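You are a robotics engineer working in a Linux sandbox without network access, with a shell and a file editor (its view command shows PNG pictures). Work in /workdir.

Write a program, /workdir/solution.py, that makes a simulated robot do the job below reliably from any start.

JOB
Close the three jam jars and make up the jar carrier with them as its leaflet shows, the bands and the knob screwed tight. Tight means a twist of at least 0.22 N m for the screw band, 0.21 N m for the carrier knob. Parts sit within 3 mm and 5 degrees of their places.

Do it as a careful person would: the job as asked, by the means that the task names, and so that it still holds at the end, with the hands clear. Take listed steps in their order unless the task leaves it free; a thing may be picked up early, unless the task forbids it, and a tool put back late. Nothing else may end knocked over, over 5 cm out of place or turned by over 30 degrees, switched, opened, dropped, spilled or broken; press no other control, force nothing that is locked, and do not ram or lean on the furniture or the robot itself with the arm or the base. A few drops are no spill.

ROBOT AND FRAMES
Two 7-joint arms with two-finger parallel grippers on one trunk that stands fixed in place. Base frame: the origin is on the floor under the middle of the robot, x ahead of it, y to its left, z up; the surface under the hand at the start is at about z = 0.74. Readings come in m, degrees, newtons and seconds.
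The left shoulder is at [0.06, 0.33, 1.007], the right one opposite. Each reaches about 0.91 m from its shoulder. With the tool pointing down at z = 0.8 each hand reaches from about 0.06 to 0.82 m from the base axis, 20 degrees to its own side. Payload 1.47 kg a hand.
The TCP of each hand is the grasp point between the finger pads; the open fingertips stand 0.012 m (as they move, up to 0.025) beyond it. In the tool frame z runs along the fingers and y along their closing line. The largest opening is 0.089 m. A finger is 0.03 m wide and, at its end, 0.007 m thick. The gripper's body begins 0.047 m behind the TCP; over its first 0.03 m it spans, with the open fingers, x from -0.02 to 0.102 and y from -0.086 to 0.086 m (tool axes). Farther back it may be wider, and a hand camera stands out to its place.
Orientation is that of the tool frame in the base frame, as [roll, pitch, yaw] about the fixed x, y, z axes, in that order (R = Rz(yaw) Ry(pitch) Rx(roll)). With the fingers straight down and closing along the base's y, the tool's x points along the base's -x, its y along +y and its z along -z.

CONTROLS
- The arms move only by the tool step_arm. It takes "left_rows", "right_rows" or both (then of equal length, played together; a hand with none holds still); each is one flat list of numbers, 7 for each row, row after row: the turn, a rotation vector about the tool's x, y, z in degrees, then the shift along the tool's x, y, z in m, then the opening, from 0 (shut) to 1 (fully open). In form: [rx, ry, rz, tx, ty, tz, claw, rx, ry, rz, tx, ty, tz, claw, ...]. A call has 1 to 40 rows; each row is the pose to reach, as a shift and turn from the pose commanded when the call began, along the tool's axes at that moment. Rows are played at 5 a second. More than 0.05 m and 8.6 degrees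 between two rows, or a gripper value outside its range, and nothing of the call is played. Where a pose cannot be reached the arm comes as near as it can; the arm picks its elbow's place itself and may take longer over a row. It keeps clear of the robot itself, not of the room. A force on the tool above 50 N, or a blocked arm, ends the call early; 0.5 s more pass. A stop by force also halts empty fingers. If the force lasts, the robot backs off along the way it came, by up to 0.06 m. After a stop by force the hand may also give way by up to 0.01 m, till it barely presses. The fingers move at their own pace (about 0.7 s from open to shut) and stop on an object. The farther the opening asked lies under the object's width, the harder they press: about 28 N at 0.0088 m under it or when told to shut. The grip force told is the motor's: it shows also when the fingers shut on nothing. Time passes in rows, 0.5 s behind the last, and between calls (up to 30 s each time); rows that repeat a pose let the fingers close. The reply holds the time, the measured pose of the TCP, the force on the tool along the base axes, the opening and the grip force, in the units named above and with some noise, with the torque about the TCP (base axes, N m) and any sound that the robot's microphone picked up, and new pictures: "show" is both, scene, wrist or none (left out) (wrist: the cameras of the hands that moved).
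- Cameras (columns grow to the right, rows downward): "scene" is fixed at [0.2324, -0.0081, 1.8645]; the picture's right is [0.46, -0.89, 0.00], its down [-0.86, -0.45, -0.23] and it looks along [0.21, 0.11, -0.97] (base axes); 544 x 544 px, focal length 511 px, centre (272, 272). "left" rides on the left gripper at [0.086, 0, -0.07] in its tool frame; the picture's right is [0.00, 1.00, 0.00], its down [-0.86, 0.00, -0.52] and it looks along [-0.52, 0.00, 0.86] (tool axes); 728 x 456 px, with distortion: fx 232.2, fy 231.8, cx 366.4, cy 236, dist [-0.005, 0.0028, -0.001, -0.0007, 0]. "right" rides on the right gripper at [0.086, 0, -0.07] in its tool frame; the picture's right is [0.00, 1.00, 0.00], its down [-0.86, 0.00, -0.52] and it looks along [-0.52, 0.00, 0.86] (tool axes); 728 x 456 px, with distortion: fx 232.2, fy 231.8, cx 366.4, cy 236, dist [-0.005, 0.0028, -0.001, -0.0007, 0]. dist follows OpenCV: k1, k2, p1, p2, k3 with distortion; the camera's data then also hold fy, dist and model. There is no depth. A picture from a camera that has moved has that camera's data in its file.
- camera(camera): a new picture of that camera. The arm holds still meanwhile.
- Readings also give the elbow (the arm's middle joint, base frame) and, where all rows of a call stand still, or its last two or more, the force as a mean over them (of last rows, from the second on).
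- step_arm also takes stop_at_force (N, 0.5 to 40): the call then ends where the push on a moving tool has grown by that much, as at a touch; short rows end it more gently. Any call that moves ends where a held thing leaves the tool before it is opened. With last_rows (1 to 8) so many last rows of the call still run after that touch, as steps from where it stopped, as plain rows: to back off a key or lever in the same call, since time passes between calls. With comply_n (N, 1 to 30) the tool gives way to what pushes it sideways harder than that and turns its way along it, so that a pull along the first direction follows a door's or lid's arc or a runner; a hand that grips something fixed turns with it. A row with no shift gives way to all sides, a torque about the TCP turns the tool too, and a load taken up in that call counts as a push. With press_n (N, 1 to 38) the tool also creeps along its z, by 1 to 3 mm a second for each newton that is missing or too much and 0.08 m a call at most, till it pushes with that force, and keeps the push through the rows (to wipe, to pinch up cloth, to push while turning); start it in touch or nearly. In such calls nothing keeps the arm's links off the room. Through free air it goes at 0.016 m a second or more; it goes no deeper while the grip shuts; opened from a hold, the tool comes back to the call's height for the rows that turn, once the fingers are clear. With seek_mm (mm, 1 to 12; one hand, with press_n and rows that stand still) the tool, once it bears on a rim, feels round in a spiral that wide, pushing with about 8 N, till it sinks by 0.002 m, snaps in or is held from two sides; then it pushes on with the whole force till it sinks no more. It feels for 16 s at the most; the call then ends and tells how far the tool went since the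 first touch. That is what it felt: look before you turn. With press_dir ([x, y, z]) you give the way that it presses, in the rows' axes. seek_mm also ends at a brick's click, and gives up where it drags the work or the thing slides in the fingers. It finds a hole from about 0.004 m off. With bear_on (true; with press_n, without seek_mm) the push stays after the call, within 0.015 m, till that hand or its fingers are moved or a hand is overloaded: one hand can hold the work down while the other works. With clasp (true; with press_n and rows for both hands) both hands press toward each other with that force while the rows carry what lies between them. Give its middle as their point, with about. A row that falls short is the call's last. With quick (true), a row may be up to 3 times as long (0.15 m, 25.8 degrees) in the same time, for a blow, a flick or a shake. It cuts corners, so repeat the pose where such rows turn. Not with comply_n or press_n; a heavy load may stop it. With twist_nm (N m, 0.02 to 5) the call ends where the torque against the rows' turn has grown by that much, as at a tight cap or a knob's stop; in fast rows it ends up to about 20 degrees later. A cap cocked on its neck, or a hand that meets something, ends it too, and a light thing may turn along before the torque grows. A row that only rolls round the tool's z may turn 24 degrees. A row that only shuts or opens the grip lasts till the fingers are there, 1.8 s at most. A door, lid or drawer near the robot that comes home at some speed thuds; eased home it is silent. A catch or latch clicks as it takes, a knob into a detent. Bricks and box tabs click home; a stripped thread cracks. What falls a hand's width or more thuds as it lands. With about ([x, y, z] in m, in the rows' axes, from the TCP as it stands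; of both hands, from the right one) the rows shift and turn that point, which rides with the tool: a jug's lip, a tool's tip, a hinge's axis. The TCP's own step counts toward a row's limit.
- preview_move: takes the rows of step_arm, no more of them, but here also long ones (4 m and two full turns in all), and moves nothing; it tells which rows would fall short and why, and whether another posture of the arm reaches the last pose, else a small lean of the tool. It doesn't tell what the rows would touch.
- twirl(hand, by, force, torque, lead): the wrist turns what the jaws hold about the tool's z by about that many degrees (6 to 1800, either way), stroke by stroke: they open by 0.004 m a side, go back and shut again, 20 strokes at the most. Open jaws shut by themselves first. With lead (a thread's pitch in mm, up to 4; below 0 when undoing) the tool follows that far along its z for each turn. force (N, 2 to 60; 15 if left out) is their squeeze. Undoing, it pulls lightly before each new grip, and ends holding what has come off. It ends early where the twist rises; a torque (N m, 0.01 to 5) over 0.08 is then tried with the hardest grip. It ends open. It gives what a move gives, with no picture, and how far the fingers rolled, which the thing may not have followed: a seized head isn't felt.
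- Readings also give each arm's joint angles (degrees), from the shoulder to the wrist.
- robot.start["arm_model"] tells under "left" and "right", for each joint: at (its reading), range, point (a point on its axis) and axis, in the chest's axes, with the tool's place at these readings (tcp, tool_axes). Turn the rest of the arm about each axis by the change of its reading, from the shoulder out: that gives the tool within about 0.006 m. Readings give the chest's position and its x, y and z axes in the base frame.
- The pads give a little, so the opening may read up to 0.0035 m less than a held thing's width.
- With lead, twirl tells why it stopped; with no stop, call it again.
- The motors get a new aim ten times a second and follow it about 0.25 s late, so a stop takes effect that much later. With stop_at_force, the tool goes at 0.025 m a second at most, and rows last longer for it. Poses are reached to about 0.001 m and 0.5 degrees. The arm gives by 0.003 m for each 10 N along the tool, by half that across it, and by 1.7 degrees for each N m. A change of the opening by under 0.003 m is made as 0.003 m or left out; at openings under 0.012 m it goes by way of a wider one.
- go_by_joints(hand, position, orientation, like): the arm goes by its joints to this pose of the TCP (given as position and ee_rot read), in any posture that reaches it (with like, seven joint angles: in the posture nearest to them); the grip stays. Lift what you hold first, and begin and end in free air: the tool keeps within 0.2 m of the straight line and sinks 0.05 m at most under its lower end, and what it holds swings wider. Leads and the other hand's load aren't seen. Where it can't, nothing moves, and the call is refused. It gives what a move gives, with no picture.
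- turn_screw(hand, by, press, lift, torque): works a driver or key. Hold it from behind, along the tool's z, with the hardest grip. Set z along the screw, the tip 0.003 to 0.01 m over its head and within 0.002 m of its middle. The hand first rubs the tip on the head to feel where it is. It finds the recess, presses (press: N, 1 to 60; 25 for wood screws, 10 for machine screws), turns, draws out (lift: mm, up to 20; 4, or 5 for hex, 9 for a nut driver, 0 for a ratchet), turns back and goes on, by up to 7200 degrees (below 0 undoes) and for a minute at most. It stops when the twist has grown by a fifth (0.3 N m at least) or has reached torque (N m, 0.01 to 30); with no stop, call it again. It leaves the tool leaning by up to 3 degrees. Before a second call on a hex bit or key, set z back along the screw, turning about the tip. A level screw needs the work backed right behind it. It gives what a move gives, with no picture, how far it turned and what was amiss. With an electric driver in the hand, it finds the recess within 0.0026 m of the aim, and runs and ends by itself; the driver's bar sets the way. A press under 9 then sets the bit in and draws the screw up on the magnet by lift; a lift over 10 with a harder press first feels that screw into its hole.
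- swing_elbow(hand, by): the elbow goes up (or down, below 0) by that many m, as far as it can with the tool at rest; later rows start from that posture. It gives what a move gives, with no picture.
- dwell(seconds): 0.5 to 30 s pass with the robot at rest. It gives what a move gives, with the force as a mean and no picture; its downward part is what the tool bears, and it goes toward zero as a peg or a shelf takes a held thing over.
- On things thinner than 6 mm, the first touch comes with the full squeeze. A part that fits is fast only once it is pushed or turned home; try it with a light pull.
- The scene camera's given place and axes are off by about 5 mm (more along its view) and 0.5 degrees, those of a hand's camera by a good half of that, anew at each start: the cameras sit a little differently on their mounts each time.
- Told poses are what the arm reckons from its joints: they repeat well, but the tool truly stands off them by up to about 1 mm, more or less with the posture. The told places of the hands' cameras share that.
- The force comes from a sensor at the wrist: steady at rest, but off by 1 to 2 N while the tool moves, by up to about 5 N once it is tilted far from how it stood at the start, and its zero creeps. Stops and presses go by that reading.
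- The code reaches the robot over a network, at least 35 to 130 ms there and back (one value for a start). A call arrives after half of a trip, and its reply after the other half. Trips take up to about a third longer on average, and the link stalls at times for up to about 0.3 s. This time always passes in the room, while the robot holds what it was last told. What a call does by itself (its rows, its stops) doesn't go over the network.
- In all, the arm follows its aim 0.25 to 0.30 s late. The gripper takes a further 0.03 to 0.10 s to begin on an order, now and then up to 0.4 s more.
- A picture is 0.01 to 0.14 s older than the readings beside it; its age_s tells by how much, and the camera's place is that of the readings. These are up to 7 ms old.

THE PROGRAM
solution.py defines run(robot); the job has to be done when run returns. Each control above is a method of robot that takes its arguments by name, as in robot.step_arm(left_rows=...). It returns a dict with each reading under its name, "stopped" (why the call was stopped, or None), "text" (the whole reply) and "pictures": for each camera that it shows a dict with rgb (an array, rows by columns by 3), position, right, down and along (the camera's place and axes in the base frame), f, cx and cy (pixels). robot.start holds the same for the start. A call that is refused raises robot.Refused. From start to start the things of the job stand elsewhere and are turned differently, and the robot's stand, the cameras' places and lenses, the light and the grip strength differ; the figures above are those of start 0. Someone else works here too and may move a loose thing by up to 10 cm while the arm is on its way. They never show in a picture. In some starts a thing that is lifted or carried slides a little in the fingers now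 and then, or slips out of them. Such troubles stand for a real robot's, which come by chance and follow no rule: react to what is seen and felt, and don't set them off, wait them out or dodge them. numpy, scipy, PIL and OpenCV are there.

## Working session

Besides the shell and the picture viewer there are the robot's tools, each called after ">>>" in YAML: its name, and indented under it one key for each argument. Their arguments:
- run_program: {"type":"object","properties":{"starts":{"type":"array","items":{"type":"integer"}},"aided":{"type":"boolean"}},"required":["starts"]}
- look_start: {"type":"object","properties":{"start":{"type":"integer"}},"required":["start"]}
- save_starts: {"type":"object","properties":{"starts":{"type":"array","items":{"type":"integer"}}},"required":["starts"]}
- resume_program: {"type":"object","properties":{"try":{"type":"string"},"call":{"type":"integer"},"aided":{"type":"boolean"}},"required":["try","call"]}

Start 0 reads:
time_s: 0.0
left_position: [0.4132, 0.2094, 1.0861]
left_ee_rot: [180.0, 0.1, -179.9]
left_contact_force: [0.0, 0.0, 0.0]
left_wrist_torque: [0.0, 0.0, 0.0]
left_width: 0.0887
left_gripper_force: 0.0
left_joint angles: [37.3, -21.2, -14.9, 117.7, -5.4, 82.8, -155.9]
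left_elbow: [0.021, 0.376, 1.2978]
right_position: [0.3785, -0.1006, 1.0745]
right_ee_rot: [180.0, 0.0, -180.0]
right_contact_force: [0.0, 0.0, 0.0]
right_wrist_torque: [0.0, 0.0, 0.0]
right_width: 0.0887
right_gripper_force: 0.1
right_joint angles: [49.6, -17.2, -11.7, 116.5, -3.5, 80.3, -141.0]
right_elbow: [0.0441, -0.366, 1.302]
chest position: [-0.0, 0.0001, 1.007]
chest axes: [[1.0, 0.0, 0.0], [0.0, 1.0, 0.0], [0.0, 0.0, 1.0]]
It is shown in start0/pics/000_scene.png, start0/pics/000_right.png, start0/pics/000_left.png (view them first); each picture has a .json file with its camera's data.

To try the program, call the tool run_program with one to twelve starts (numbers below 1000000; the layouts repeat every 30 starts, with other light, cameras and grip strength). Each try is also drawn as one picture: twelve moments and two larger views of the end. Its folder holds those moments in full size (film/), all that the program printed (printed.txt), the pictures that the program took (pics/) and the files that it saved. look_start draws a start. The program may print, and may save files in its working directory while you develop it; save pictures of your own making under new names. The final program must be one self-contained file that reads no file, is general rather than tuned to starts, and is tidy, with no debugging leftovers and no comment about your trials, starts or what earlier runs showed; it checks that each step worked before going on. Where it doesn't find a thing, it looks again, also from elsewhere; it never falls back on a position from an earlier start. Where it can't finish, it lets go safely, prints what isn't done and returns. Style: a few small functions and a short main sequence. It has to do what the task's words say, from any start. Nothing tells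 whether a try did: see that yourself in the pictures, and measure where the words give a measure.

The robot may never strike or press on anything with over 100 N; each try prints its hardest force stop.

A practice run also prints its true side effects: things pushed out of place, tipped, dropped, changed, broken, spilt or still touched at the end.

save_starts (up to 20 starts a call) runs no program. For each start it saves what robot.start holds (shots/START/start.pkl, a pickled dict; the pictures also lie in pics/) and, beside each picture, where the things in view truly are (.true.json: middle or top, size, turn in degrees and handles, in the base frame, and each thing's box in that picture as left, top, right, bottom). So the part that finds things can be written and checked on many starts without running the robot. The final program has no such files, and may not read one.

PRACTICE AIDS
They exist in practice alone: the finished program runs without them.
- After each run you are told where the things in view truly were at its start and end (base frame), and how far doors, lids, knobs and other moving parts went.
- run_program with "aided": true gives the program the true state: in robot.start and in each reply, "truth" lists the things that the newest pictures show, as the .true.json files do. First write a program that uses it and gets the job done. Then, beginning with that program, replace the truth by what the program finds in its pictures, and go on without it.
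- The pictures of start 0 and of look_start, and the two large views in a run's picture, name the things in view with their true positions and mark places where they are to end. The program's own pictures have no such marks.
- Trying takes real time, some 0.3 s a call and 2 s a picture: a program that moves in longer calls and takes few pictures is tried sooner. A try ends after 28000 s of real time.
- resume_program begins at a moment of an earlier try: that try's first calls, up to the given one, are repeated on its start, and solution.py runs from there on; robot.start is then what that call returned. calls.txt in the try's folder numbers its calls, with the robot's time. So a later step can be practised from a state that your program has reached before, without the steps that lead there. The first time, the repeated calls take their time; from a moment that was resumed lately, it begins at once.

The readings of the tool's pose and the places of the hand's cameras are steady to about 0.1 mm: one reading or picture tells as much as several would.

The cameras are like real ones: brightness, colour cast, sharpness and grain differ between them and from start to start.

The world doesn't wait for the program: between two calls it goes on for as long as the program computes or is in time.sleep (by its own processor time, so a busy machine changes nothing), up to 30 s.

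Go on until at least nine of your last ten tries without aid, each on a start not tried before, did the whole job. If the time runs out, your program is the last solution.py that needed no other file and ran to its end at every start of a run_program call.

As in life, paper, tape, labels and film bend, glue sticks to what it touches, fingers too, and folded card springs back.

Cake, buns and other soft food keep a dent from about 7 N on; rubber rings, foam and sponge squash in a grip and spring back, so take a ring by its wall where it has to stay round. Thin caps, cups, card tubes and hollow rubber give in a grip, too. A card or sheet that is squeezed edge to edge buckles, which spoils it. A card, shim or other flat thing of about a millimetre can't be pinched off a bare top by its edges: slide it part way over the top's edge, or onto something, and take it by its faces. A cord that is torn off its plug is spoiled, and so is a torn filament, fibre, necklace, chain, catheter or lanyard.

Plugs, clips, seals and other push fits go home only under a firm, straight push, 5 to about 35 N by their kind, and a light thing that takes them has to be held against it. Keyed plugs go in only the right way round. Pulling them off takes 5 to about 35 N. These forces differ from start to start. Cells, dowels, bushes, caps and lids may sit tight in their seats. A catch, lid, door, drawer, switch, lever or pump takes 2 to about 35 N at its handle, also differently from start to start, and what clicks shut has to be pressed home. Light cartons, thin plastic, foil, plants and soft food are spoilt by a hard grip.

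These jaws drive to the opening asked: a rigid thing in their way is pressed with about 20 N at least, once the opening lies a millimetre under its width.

```bash
cd /workdir; ls -laR . | head -50; cat start0/pics/*.json; nproc; python3 -V
```

```text
.:
total 16
drwxr-xr-x  4 agent agent 4096 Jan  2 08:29 .
drwxr-xr-x 22 root  root  4096 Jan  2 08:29 ..
drwxr-xr-x  2 agent agent 4096 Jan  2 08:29 pics
drwxr-xr-x  3 agent agent 4096 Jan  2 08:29 start0

./pics:
total 8
drwxr-xr-x 2 agent agent 4096 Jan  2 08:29 .
drwxr-xr-x 4 agent agent 4096 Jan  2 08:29 ..

./start0:
total 12
drwxr-xr-x 3 agent agent 4096 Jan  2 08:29 .
drwxr-xr-x 4 agent agent 4096 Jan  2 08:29 ..
drwxr-xr-x 2 agent agent 4096 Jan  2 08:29 pics

./start0/pics:
total 1296
drwxr-xr-x 2 agent agent   4096 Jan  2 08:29 .
drwxr-xr-x 3 agent agent   4096 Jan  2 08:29 ..
-rw-r--r-- 1 agent agent    275 Jan  1  1970 000_left.json
-rw-r--r-- 1 agent agent 440835 Jan  1  1970 000_left.png
-rw-r--r-- 1 agent agent    271 Jan  1  1970 000_right.json
-rw-r--r-- 1 agent agent 428812 Jan  1  1970 000_right.png
-rw-r--r-- 1 agent agent    198 Jan  1  1970 000_scene.json
-rw-r--r-- 1 agent agent 433401 Jan  1  1970 000_scene.png
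{"position": [0.3265, 0.2086, 1.1553], "right": [-0.0025, 1.0, -0.0017], "down": [0.8549, 0.0031, 0.5187], "along": [0.5187, -0.0001, -0.8549], "f": 232.2, "cx": 366.4, "cy": 236.0, "fy": 231.8, "dist": [-0.005, 0.0028, -0.001, -0.0007, 0], "model": "radial", "age_s": 0.045}{"position": [0.293, -0.1017, 1.1449], "right": [-0.0014, 1.0, -0.0], "down": [0.8553, 0.0012, 0.5181], "along": [0.5181, 0.0007, -0.8553], "f": 232.2, "cx": 366.4, "cy": 236.0, "fy": 231.8, "dist": [-0.005, 0.0028, -0.001, -0.0007, 0], "model": "radial", "age_s": 0.028}{"position": [0.2324, -0.0081, 1.8645], "right": [0.4639, -0.8859, 0.0], "down": [-0.8613, -0.451, -0.2342], "along": [0.2075, 0.1087, -0.9722], "f": 511.2, "cx": 272.0, "cy": 272.0, "age_s": 0.104}2
Python 3.13.15
```

View /workdir/start0/pics/000_scene.png

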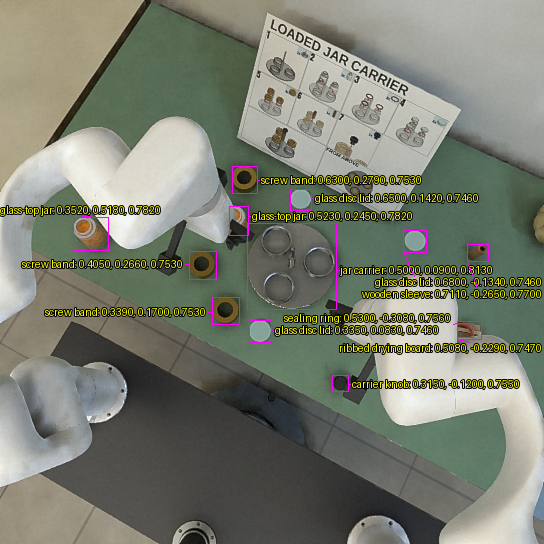

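View /workdir/start0/pics/000_right.png

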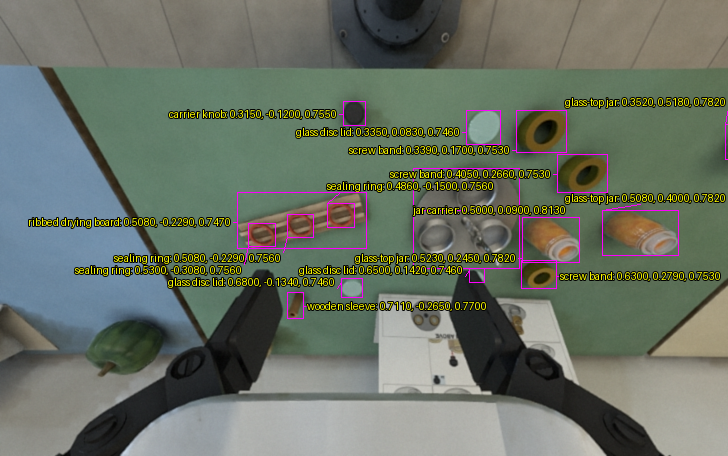

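View /workdir/start0/pics/000_left.png

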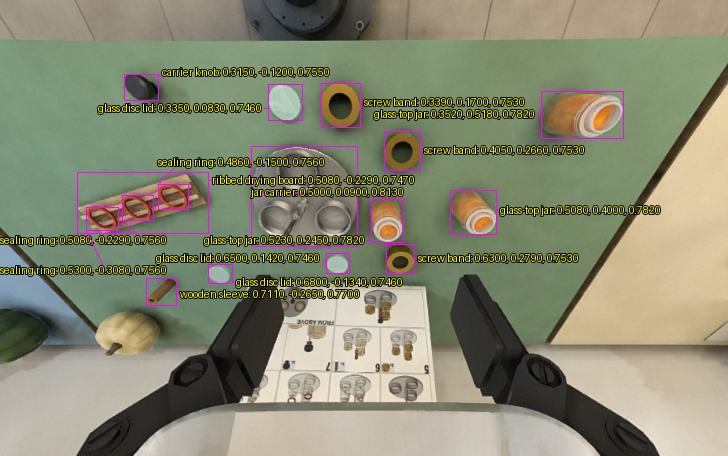

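>>> save_starts:
  starts: [0,1,2,3,4,5,6,7,8,9,10,11,12,13,14,15,16,17,18,19]

```text
shots/0: start.pkl, pics/000_scene.true.json, pics/000_right.true.json, pics/000_left.true.json
shots/1: start.pkl, pics/000_scene.true.json, pics/000_right.true.json, pics/000_left.true.json
shots/2: start.pkl, pics/000_scene.true.json, pics/000_right.true.json, pics/000_left.true.json
shots/3: start.pkl, pics/000_scene.true.json, pics/000_right.true.json, pics/000_left.true.json
shots/4: start.pkl, pics/000_scene.true.json, pics/000_right.true.json, pics/000_left.true.json
shots/5: start.pkl, pics/000_scene.true.json, pics/000_right.true.json, pics/000_left.true.json
shots/6: start.pkl, pics/000_scene.true.json, pics/000_right.true.json, pics/000_left.true.json
shots/7: start.pkl, pics/000_scene.true.json, pics/000_right.true.json, pics/000_left.true.json
shots/8: start.pkl, pics/000_scene.true.json, pics/000_right.true.json, pics/000_left.true.json
shots/9: start.pkl, pics/000_scene.true.json, pics/000_right.true.json, pics/000_left.true.json
shots/10: start.pkl, pics/000_scene.true.json, pics/000_right.true.json, pics/000_left.true.json
shots/11: start.pkl, pics/000_scene.true.json, pics/000_right.true.json, pics/000_left.true.json
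shots/12: start.pkl, pics/000_scene.true.json, pics/000_right.true.json, pics/000_left.true.json
shots/13: start.pkl, pics/000_scene.true.json, pics/000_right.true.json, pics/000_left.true.json
shots/14: start.pkl, pics/000_scene.true.json, pics/000_right.true.json, pics/000_left.true.json
shots/15: start.pkl, pics/000_scene.true.json, pics/000_right.true.json, pics/000_left.true.json
shots/16: start.pkl, pics/000_scene.true.json, pics/000_right.true.json, pics/000_left.true.json
shots/17: start.pkl, pics/000_scene.true.json, pics/000_right.true.json, pics/000_left.true.json
shots/18: start.pkl, pics/000_scene.true.json, pics/000_right.true.json, pics/000_left.true.json
shots/19: start.pkl, pics/000_scene.true.json, pics/000_right.true.json, pics/000_left.true.json
```

>>> look_start:
  start: 1

```text
time_s: 0.0
left_position: [0.4308, 0.1711, 1.0592]
left_ee_rot: [-180.0, 0.1, -180.0]
left_contact_force: [0.0, 0.0, 0.0]
left_wrist_torque: [0.0, 0.0, 0.0]
left_width: 0.0888
left_gripper_force: 0.0
left_joint angles: [39.5, -15.3, -14.1, 117.2, -3.8, 77.6, -153.3]
left_elbow: [0.046, 0.3582, 1.3029]
right_position: [0.4446, -0.129, 0.9867]
right_ee_rot: [-180.0, 0.0, 180.0]
right_contact_force: [0.0, 0.0, 0.0]
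right_wrist_torque: [0.0, 0.0, 0.0]
right_width: 0.0888
right_gripper_force: 0.1
right_joint angles: [41.5, -7.7, -13.3, 121.8, -1.9, 65.7, -150.8]
right_elbow: [0.077, -0.331, 1.3038]
chest position: [-0.0001, 0.0001, 1.0071]
chest axes: [[1.0, 0.0, 0.0], [0.0, 1.0, 0.0], [0.0, 0.0, 1.0]]
pictures: runs/002_start1/pics/000_scene.png, runs/002_start1/pics/000_right.png, runs/002_start1/pics/000_left.png
```

```bash
cd /workdir; ls shots/0 shots/0/pics; for c in scene left right; do python3 -c "
import json
d=json.load(open('shots/0/pics/000_$c.true.json'))
print(type(d))
for t in (d if isinstance(d,list) else d.items()): print(t)
"; done; python3 -c "
import pickle
d=pickle.load(open('shots/0/start.pkl','rb'))
for k,v in d.items():
    if k=='pictures':
        for c,p in v.items(): print(c,{a:(b if a!='rgb' else b.shape) for a,b in p.items()})
    else: print(k,repr(v))
"
```

```text
shots/0:
pics
start.pkl

shots/0/pics:
000_left.json
000_left.png
000_left.true.json
000_right.json
000_right.png
000_right.true.json
000_scene.json
000_scene.png
000_scene.true.json
<class 'dict'>
('time_s', 0.0)
('things', [{'name': 'jar carrier', 'centre': [0.5, 0.09, 0.813], 'size': [0.2, 0.2, 0.147], 'yaw': -90.0, 'tilt': 0, 'foot_top_z': [0.74, 0.887], 'box': [247, 223, 336, 309]}, {'name': 'glass-top jar', 'centre': [0.508, 0.4, 0.782], 'size': [0.058, 0.058, 0.084], 'yaw': -78.0, 'tilt': 0, 'foot_top_z': [0.74, 0.824]}, {'name': 'sealing ring', 'centre': [0.486, -0.15, 0.756], 'size': [0.049, 0.049, 0.004], 'yaw': -74.0, 'tilt': 0, 'foot_top_z': [0.754, 0.758]}, {'name': 'glass disc lid', 'centre': [0.65, 0.142, 0.746], 'size': [0.049, 0.049, 0.012], 'yaw': 21.0, 'tilt': 0, 'foot_top_z': [0.74, 0.752], 'box': [290, 189, 311, 210]}, {'name': 'glass-top jar', 'centre': [0.523, 0.245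, 0.782], 'size': [0.058, 0.058, 0.084], 'yaw': 69.0, 'tilt': 0, 'foot_top_z': [0.74, 0.824], 'box': [229, 206, 248, 235]}, {'name': 'sealing ring', 'centre': [0.508, -0.229, 0.756], 'size': [0.049, 0.049, 0.004], 'yaw': -74.0, 'tilt': 0, 'foot_top_z': [0.754, 0.758]}, {'name': 'glass disc lid', 'centre': [0.335, 0.083, 0.746], 'size': [0.049, 0.049, 0.012], 'yaw': 23.0, 'tilt': 0, 'foot_top_z': [0.74, 0.752], 'box': [249, 320, 271, 342]}, {'name': 'glass-top jar', 'centre': [0.352, 0.518, 0.782], 'size': [0.058, 0.058, 0.084], 'yaw': 145.0, 'tilt': 0, 'foot_top_z': [0.74, 0.824], 'box': [73, 217, 108, 250]}, {'name': 'sealing ring', 'centre': [0.53, -0.308, 0.756], 'size': [0.049, 0.049, 0.004], 'yaw': -74.0, 'tilt': 0, 'foot_top_z': [0.754, 0.758], 'box': [457, 323, 473, 337]}, {'name': 'glass disc lid', 'centre': [0.68, -0.134, 0.746], 'size': [0.049, 0.049, 0.012], 'yaw': 153.0, 'tilt': 0, 'foot_top_z': [0.74, 0.752], 'box': [403, 230, 426, 252]}, {'name': 'wooden sleeve', 'centre': [0.711, -0.265, 0.77], 'size': [0.022, 0.022, 0.06], 'yaw': 14.0, 'tilt': 0, 'foot_top_z': [0.74, 0.8], 'box': [467, 244, 488, 261]}, {'name': 'screw band', 'centre': [0.63, 0.279, 0.753], 'size': [0.057, 0.057, 0.027], 'yaw': -92.0, 'tilt': 0, 'foot_top_z': [0.74, 0.767], 'box': [232, 166, 257, 193]}, {'name': 'screw band', 'centre': [0.339, 0.17, 0.753], 'size': [0.057, 0.057, 0.027], 'yaw': -157.0, 'tilt': 0, 'foot_top_z': [0.74, 0.767], 'box': [212, 297, 239, 324]}, {'name': 'screw band', 'centre': [0.405, 0.266, 0.753], 'size': [0.057, 0.057, 0.027], 'yaw': -57.0, 'tilt': 0, 'foot_top_z': [0.74, 0.767], 'box': [189, 251, 216, 279]}, {'name': 'carrier knob', 'centre': [0.315, -0.12, 0.755], 'size': [0.032, 0.032, 0.03], 'yaw': -16.0, 'tilt': 0, 'foot_top_z': [0.74, 0.77], 'box': [332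, 375, 348, 391]}, {'name': 'ribbed drying board', 'centre': [0.508, -0.229, 0.747], 'size': [0.25, 0.06, 0.014], 'yaw': -74.0, 'tilt': 0, 'foot_top_z': [0.74, 0.754], 'box': [457, 321, 481, 339]}])
<class 'dict'>
('time_s', 0.0)
('things', [{'name': 'jar carrier', 'centre': [0.5, 0.09, 0.813], 'size': [0.2, 0.2, 0.147], 'yaw': -90.0, 'tilt': 0, 'foot_top_z': [0.74, 0.887], 'box': [251, 146, 357, 246]}, {'name': 'glass-top jar', 'centre': [0.508, 0.4, 0.782], 'size': [0.058, 0.058, 0.084], 'yaw': -78.0, 'tilt': 0, 'foot_top_z': [0.74, 0.824], 'box': [450, 190, 496, 234]}, {'name': 'sealing ring', 'centre': [0.486, -0.15, 0.756], 'size': [0.049, 0.049, 0.004], 'yaw': -74.0, 'tilt': 0, 'foot_top_z': [0.754, 0.758], 'box': [158, 184, 188, 209]}, {'name': 'glass disc lid', 'centre': [0.65, 0.142, 0.746], 'size': [0.049, 0.049, 0.012], 'yaw': 21.0, 'tilt': 0, 'foot_top_z': [0.74, 0.752], 'box': [326, 253, 349, 273]}, {'name': 'glass-top jar', 'centre': [0.523, 0.245, 0.782], 'size': [0.058, 0.058, 0.084], 'yaw': 69.0, 'tilt': 0, 'foot_top_z': [0.74, 0.824], 'box': [371, 198, 403, 242]}, {'name': 'sealing ring', 'centre': [0.508, -0.229, 0.756], 'size': [0.049, 0.049, 0.004], 'yaw': -74.0, 'tilt': 0, 'foot_top_z': [0.754, 0.758], 'box': [122, 195, 153, 220]}, {'name': 'glass disc lid', 'centre': [0.335, 0.083, 0.746], 'size': [0.049, 0.049, 0.012], 'yaw': 23.0, 'tilt': 0, 'foot_top_z': [0.74, 0.752], 'box': [268, 84, 302, 120]}, {'name': 'glass-top jar', 'centre': [0.352, 0.518, 0.782], 'size': [0.058, 0.058, 0.084], 'yaw': 145.0, 'tilt': 0, 'foot_top_z': [0.74, 0.824], 'box': [541, 91, 623, 138]}, {'name': 'sealing ring', 'centre': [0.53, -0.308, 0.756], 'size': [0.049, 0.049, 0.004], 'yaw': -74.0, 'tilt': 0, 'foot_top_z': [0.754, 0.758], 'box': [86, 207, 118, 230]}, {'name':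 'glass disc lid', 'centre': [0.68, -0.134, 0.746], 'size': [0.049, 0.049, 0.012], 'yaw': 153.0, 'tilt': 0, 'foot_top_z': [0.74, 0.752], 'box': [208, 264, 232, 283]}, {'name': 'wooden sleeve', 'centre': [0.711, -0.265, 0.77], 'size': [0.022, 0.022, 0.06], 'yaw': 14.0, 'tilt': 0, 'foot_top_z': [0.74, 0.8], 'box': [146, 278, 176, 305]}, {'name': 'screw band', 'centre': [0.63, 0.279, 0.753], 'size': [0.057, 0.057, 0.027], 'yaw': -92.0, 'tilt': 0, 'foot_top_z': [0.74, 0.767], 'box': [386, 244, 414, 273]}, {'name': 'screw band', 'centre': [0.339, 0.17, 0.753], 'size': [0.057, 0.057, 0.027], 'yaw': -157.0, 'tilt': 0, 'foot_top_z': [0.74, 0.767], 'box': [321, 83, 360, 127]}, {'name': 'screw band', 'centre': [0.405, 0.266, 0.753], 'size': [0.057, 0.057, 0.027], 'yaw': -57.0, 'tilt': 0, 'foot_top_z': [0.74, 0.767], 'box': [384, 131, 420, 170]}, {'name': 'carrier knob', 'centre': [0.315, -0.12, 0.755], 'size': [0.032, 0.032, 0.03], 'yaw': -16.0, 'tilt': 0, 'foot_top_z': [0.74, 0.77], 'box': [124, 74, 158, 100]}, {'name': 'ribbed drying board', 'centre': [0.508, -0.229, 0.747], 'size': [0.25, 0.06, 0.014], 'yaw': -74.0, 'tilt': 0, 'foot_top_z': [0.74, 0.754], 'box': [77, 172, 208, 233]}])
<class 'dict'>
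('time_s', 0.0)
('things', [{'name': 'jar carrier', 'centre': [0.5, 0.09, 0.813], 'size': [0.2, 0.2, 0.147], 'yaw': -90.0, 'tilt': 0, 'foot_top_z': [0.74, 0.887], 'box': [413, 168, 519, 268]}, {'name': 'glass-top jar', 'centre': [0.508, 0.4, 0.782], 'size': [0.058, 0.058, 0.084], 'yaw': -78.0, 'tilt': 0, 'foot_top_z': [0.74, 0.824], 'box': [602, 210, 678, 255]}, {'name': 'sealing ring', 'centre': [0.486, -0.15, 0.756], 'size': [0.049, 0.049, 0.004], 'yaw': -74.0, 'tilt': 0, 'foot_top_z': [0.754, 0.758], 'box': [327, 203, 354, 227]}, {'name': 'glass disc lid', 'centre': [0.65, 0.142, 0.746], 'size': [0.049, 0.049, 0.012], 'yaw': 21.0, 'tilt': 0, 'foot_top_z': [0.74, 0.752], 'box': [469, 268, 484, 282]}, {'name': 'glass-top jar', 'centre': [0.523, 0.245, 0.782], 'size': [0.058, 0.058, 0.084], 'yaw': 69.0, 'tilt': 0, 'foot_top_z': [0.74, 0.824], 'box': [522, 217, 579, 262]}, {'name': 'sealing ring', 'centre': [0.508, -0.229, 0.756], 'size': [0.049, 0.049, 0.004], 'yaw': -74.0, 'tilt': 0, 'foot_top_z': [0.754, 0.758], 'box': [287, 214, 313, 237]}, {'name': 'glass disc lid', 'centre': [0.335, 0.083, 0.746], 'size': [0.049, 0.049, 0.012], 'yaw': 23.0, 'tilt': 0, 'foot_top_z': [0.74, 0.752], 'box': [466, 110, 500, 144]}, {'name': 'glass-top jar', 'centre': [0.352, 0.518, 0.782], 'size': [0.058, 0.058, 0.084], 'yaw': 145.0, 'tilt': 0, 'foot_top_z': [0.74, 0.824], 'box': [725, 124, 748, 159]}, {'name': 'sealing ring', 'centre': [0.53, -0.308, 0.756], 'size': [0.049, 0.049, 0.004], 'yaw': -74.0, 'tilt': 0, 'foot_top_z': [0.754, 0.758], 'box': [248, 223, 275, 246]}, {'name': 'glass disc lid', 'centre': [0.68, -0.134, 0.746], 'size': [0.049, 0.049, 0.012], 'yaw': 153.0, 'tilt': 0, 'foot_top_z': [0.74, 0.752], 'box': [341, 278, 362, 297]}, {'name': 'wooden sleeve', 'centre': [0.711,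 -0.265, 0.77], 'size': [0.022, 0.022, 0.06], 'yaw': 14.0, 'tilt': 0, 'foot_top_z': [0.74, 0.8], 'box': [287, 292, 303, 318]}, {'name': 'screw band', 'centre': [0.63, 0.279, 0.753], 'size': [0.057, 0.057, 0.027], 'yaw': -92.0, 'tilt': 0, 'foot_top_z': [0.74, 0.767], 'box': [521, 260, 556, 288]}, {'name': 'screw band', 'centre': [0.339, 0.17, 0.753], 'size': [0.057, 0.057, 0.027], 'yaw': -157.0, 'tilt': 0, 'foot_top_z': [0.74, 0.767], 'box': [516, 110, 566, 152]}, {'name': 'screw band', 'centre': [0.405, 0.266, 0.753], 'size': [0.057, 0.057, 0.027], 'yaw': -57.0, 'tilt': 0, 'foot_top_z': [0.74, 0.767], 'box': [557, 154, 607, 192]}, {'name': 'carrier knob', 'centre': [0.315, -0.12, 0.755], 'size': [0.032, 0.032, 0.03], 'yaw': -16.0, 'tilt': 0, 'foot_top_z': [0.74, 0.77], 'box': [343, 101, 365, 125]}, {'name': 'ribbed drying board', 'centre': [0.508, -0.229, 0.747], 'size': [0.25, 0.06, 0.014], 'yaw': -74.0, 'tilt': 0, 'foot_top_z': [0.74, 0.754], 'box': [237, 192, 366, 248]}])
stopped None
text 'time_s: 0.0\nleft_position: [0.4132, 0.2094, 1.0861]\nleft_ee_rot: [180.0, 0.1, -179.9]\nleft_contact_force: [0.0, 0.0, 0.0]\nleft_wrist_torque: [0.0, 0.0, 0.0]\nleft_width: 0.0887\nleft_gripper_force: 0.0\nleft_joint angles: [37.3, -21.2, -14.9, 117.7, -5.4, 82.8, -155.9]\nleft_elbow: [0.021, 0.376, 1.2978]\nright_position: [0.3785, -0.1006, 1.0745]\nright_ee_rot: [180.0, 0.0, -180.0]\nright_contact_force: [0.0, 0.0, 0.0]\nright_wrist_torque: [0.0, 0.0, 0.0]\nright_width: 0.0887\nright_gripper_force: 0.1\nright_joint angles: [49.6, -17.2, -11.7, 116.5, -3.5, 80.3, -141.0]\nright_elbow: [0.0441, -0.366, 1.302]\nchest position: [-0.0, 0.0001, 1.007]\nchest axes: [[1.0, 0.0, 0.0], [0.0, 1.0, 0.0], [0.0, 0.0, 1.0]]'
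time_s 0.0
left_position [0.4132, 0.2094, 1.0861]
left_ee_rot [180.0, 0.1, -179.9]
left_contact_force [0.0, 0.0, 0.0]
left_wrist_torque [0.0, 0.0, 0.0]
left_width 0.0887
left_gripper_force 0.0
left_joint angles [37.3, -21.2, -14.9, 117.7, -5.4, 82.8, -155.9]
left_elbow [0.021, 0.376, 1.2978]
right_position [0.3785, -0.1006, 1.0745]
right_ee_rot [180.0, 0.0, -180.0]
right_contact_force [0.0, 0.0, 0.0]
right_wrist_torque [0.0, 0.0, 0.0]
right_width 0.0887
right_gripper_force 0.1
right_joint angles [49.6, -17.2, -11.7, 116.5, -3.5, 80.3, -141.0]
right_elbow [0.0441, -0.366, 1.302]
chest position [-0.0, 0.0001, 1.007]
chest axes [[1.0, 0.0, 0.0], [0.0, 1.0, 0.0], [0.0, 0.0, 1.0]]
scene {'position': array([ 0.2324, -0.0081,  1.8645]), 'right': array([ 0.4639, -0.8859,  0.    ]), 'down': array([-0.8613, -0.451 , -0.2342]), 'along': array([ 0.2075,  0.1087, -0.9722]), 'f': 511.2, 'cx': 272.0, 'cy': 272.0, 'age_s': 0.104, 'rgb': (544, 544, 3)}
right {'position': array([ 0.293 , -0.1017,  1.1449]), 'right': array([-0.0014,  1.    , -0.    ]), 'down': array([0.8553, 0.0012, 0.5181]), 'along': array([ 5.181e-01,  7.000e-04, -8.553e-01]), 'f': 232.2, 'cx': 366.4, 'cy': 236.0, 'fy': 231.8, 'dist': array([-0.005 ,  0.0028, -0.001 , -0.0007,  0.    ]), 'model': 'radial', 'age_s': 0.028, 'rgb': (456, 728, 3)}
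left {'position': array([0.3265, 0.2086, 1.1553]), 'right': array([-0.0025,  1.    , -0.0017]), 'down': array([0.8549, 0.0031, 0.5187]), 'along': array([ 5.187e-01, -1.000e-04, -8.549e-01]), 'f': 232.2, 'cx': 366.4, 'cy': 236.0, 'fy': 231.8, 'dist': array([-0.005 ,  0.0028, -0.001 , -0.0007,  0.    ]), 'model': 'radial', 'age_s': 0.045, 'rgb': (456, 728, 3)}
arm_model {'left': {'at': [37.29, -21.25, -14.87, 117.7, -5.37, 82.83, -155.89], 'range': [[-175.0, 175.0], [-116.0, 118.0], [-175.0, 175.0], [-3.0, 181.0], [-175.0, 175.0], [-95.0, 178.0], [-175.0, 175.0]], 'point': [[0.06, 0.33, 0.0], [0.06, 0.33, 0.0], [-0.0245, 0.3943, 0.2731], [0.0213, 0.3764, 0.2915], [0.3433, 0.2406, 0.3259], [0.3433, 0.2406, 0.3259], [0.4129, 0.2096, 0.229]], 'axis': [[0.0, 0.0, -1.0], [0.6058, 0.7956, 0.0], [0.2883, -0.2195, -0.932], [0.3952, 0.9139, -0.093], [-0.9062, 0.4045, 0.1231], [0.4076, 0.9132, -0.0001], [-0.0015, 0.0008, 1.0]], 'slides': [False, False, False, False, False, False, False], 'tcp': [0.4131, 0.2095, 0.0792], 'tool_axes': [[-1.0, -0.0011, -0.0015], [-0.0011, 1.0, -0.0008], [0.0015, -0.0008, -1.0]]}, 'right': {'at': [49.58, -17.22, -11.72, 116.53, -3.49, 80.31, -141.05], 'range': [[-175.0, 175.0], [-116.0, 118.0], [-175.0, 175.0], [-3.0, 181.0], [-175.0, 175.0], [-95.0, 178.0], [-175.0, 175.0]], 'point': [[0.06, -0.33, 0.0], [0.06, -0.33, 0.0], [0.0038, -0.396, 0.2799], [0.0437, -0.3656, 0.2951], [0.3193, -0.1488, 0.3141], [0.3193, -0.1488, 0.3141], [0.3785, -0.101, 0.2172]], 'axis': [[0.0, 0.0, 1.0], [-0.7613, 0.6484, 0.0], [-0.192, -0.2254, 0.9552], [-0.6196, 0.7826, 0.0602], [0.7667, 0.6199, -0.1672], [-0.6287, 0.7776, 0.0001], [0.0008, 0.0007, -1.0]], 'slides': [False, False, False, False, False, False, False], 'tcp': [0.3786, -0.1008, 0.0674], 'tool_axes': [[-1.0, -0.0001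, -0.0008], [-0.0001, 1.0, 0.0007], [0.0008, 0.0007, -1.0]]}}
```

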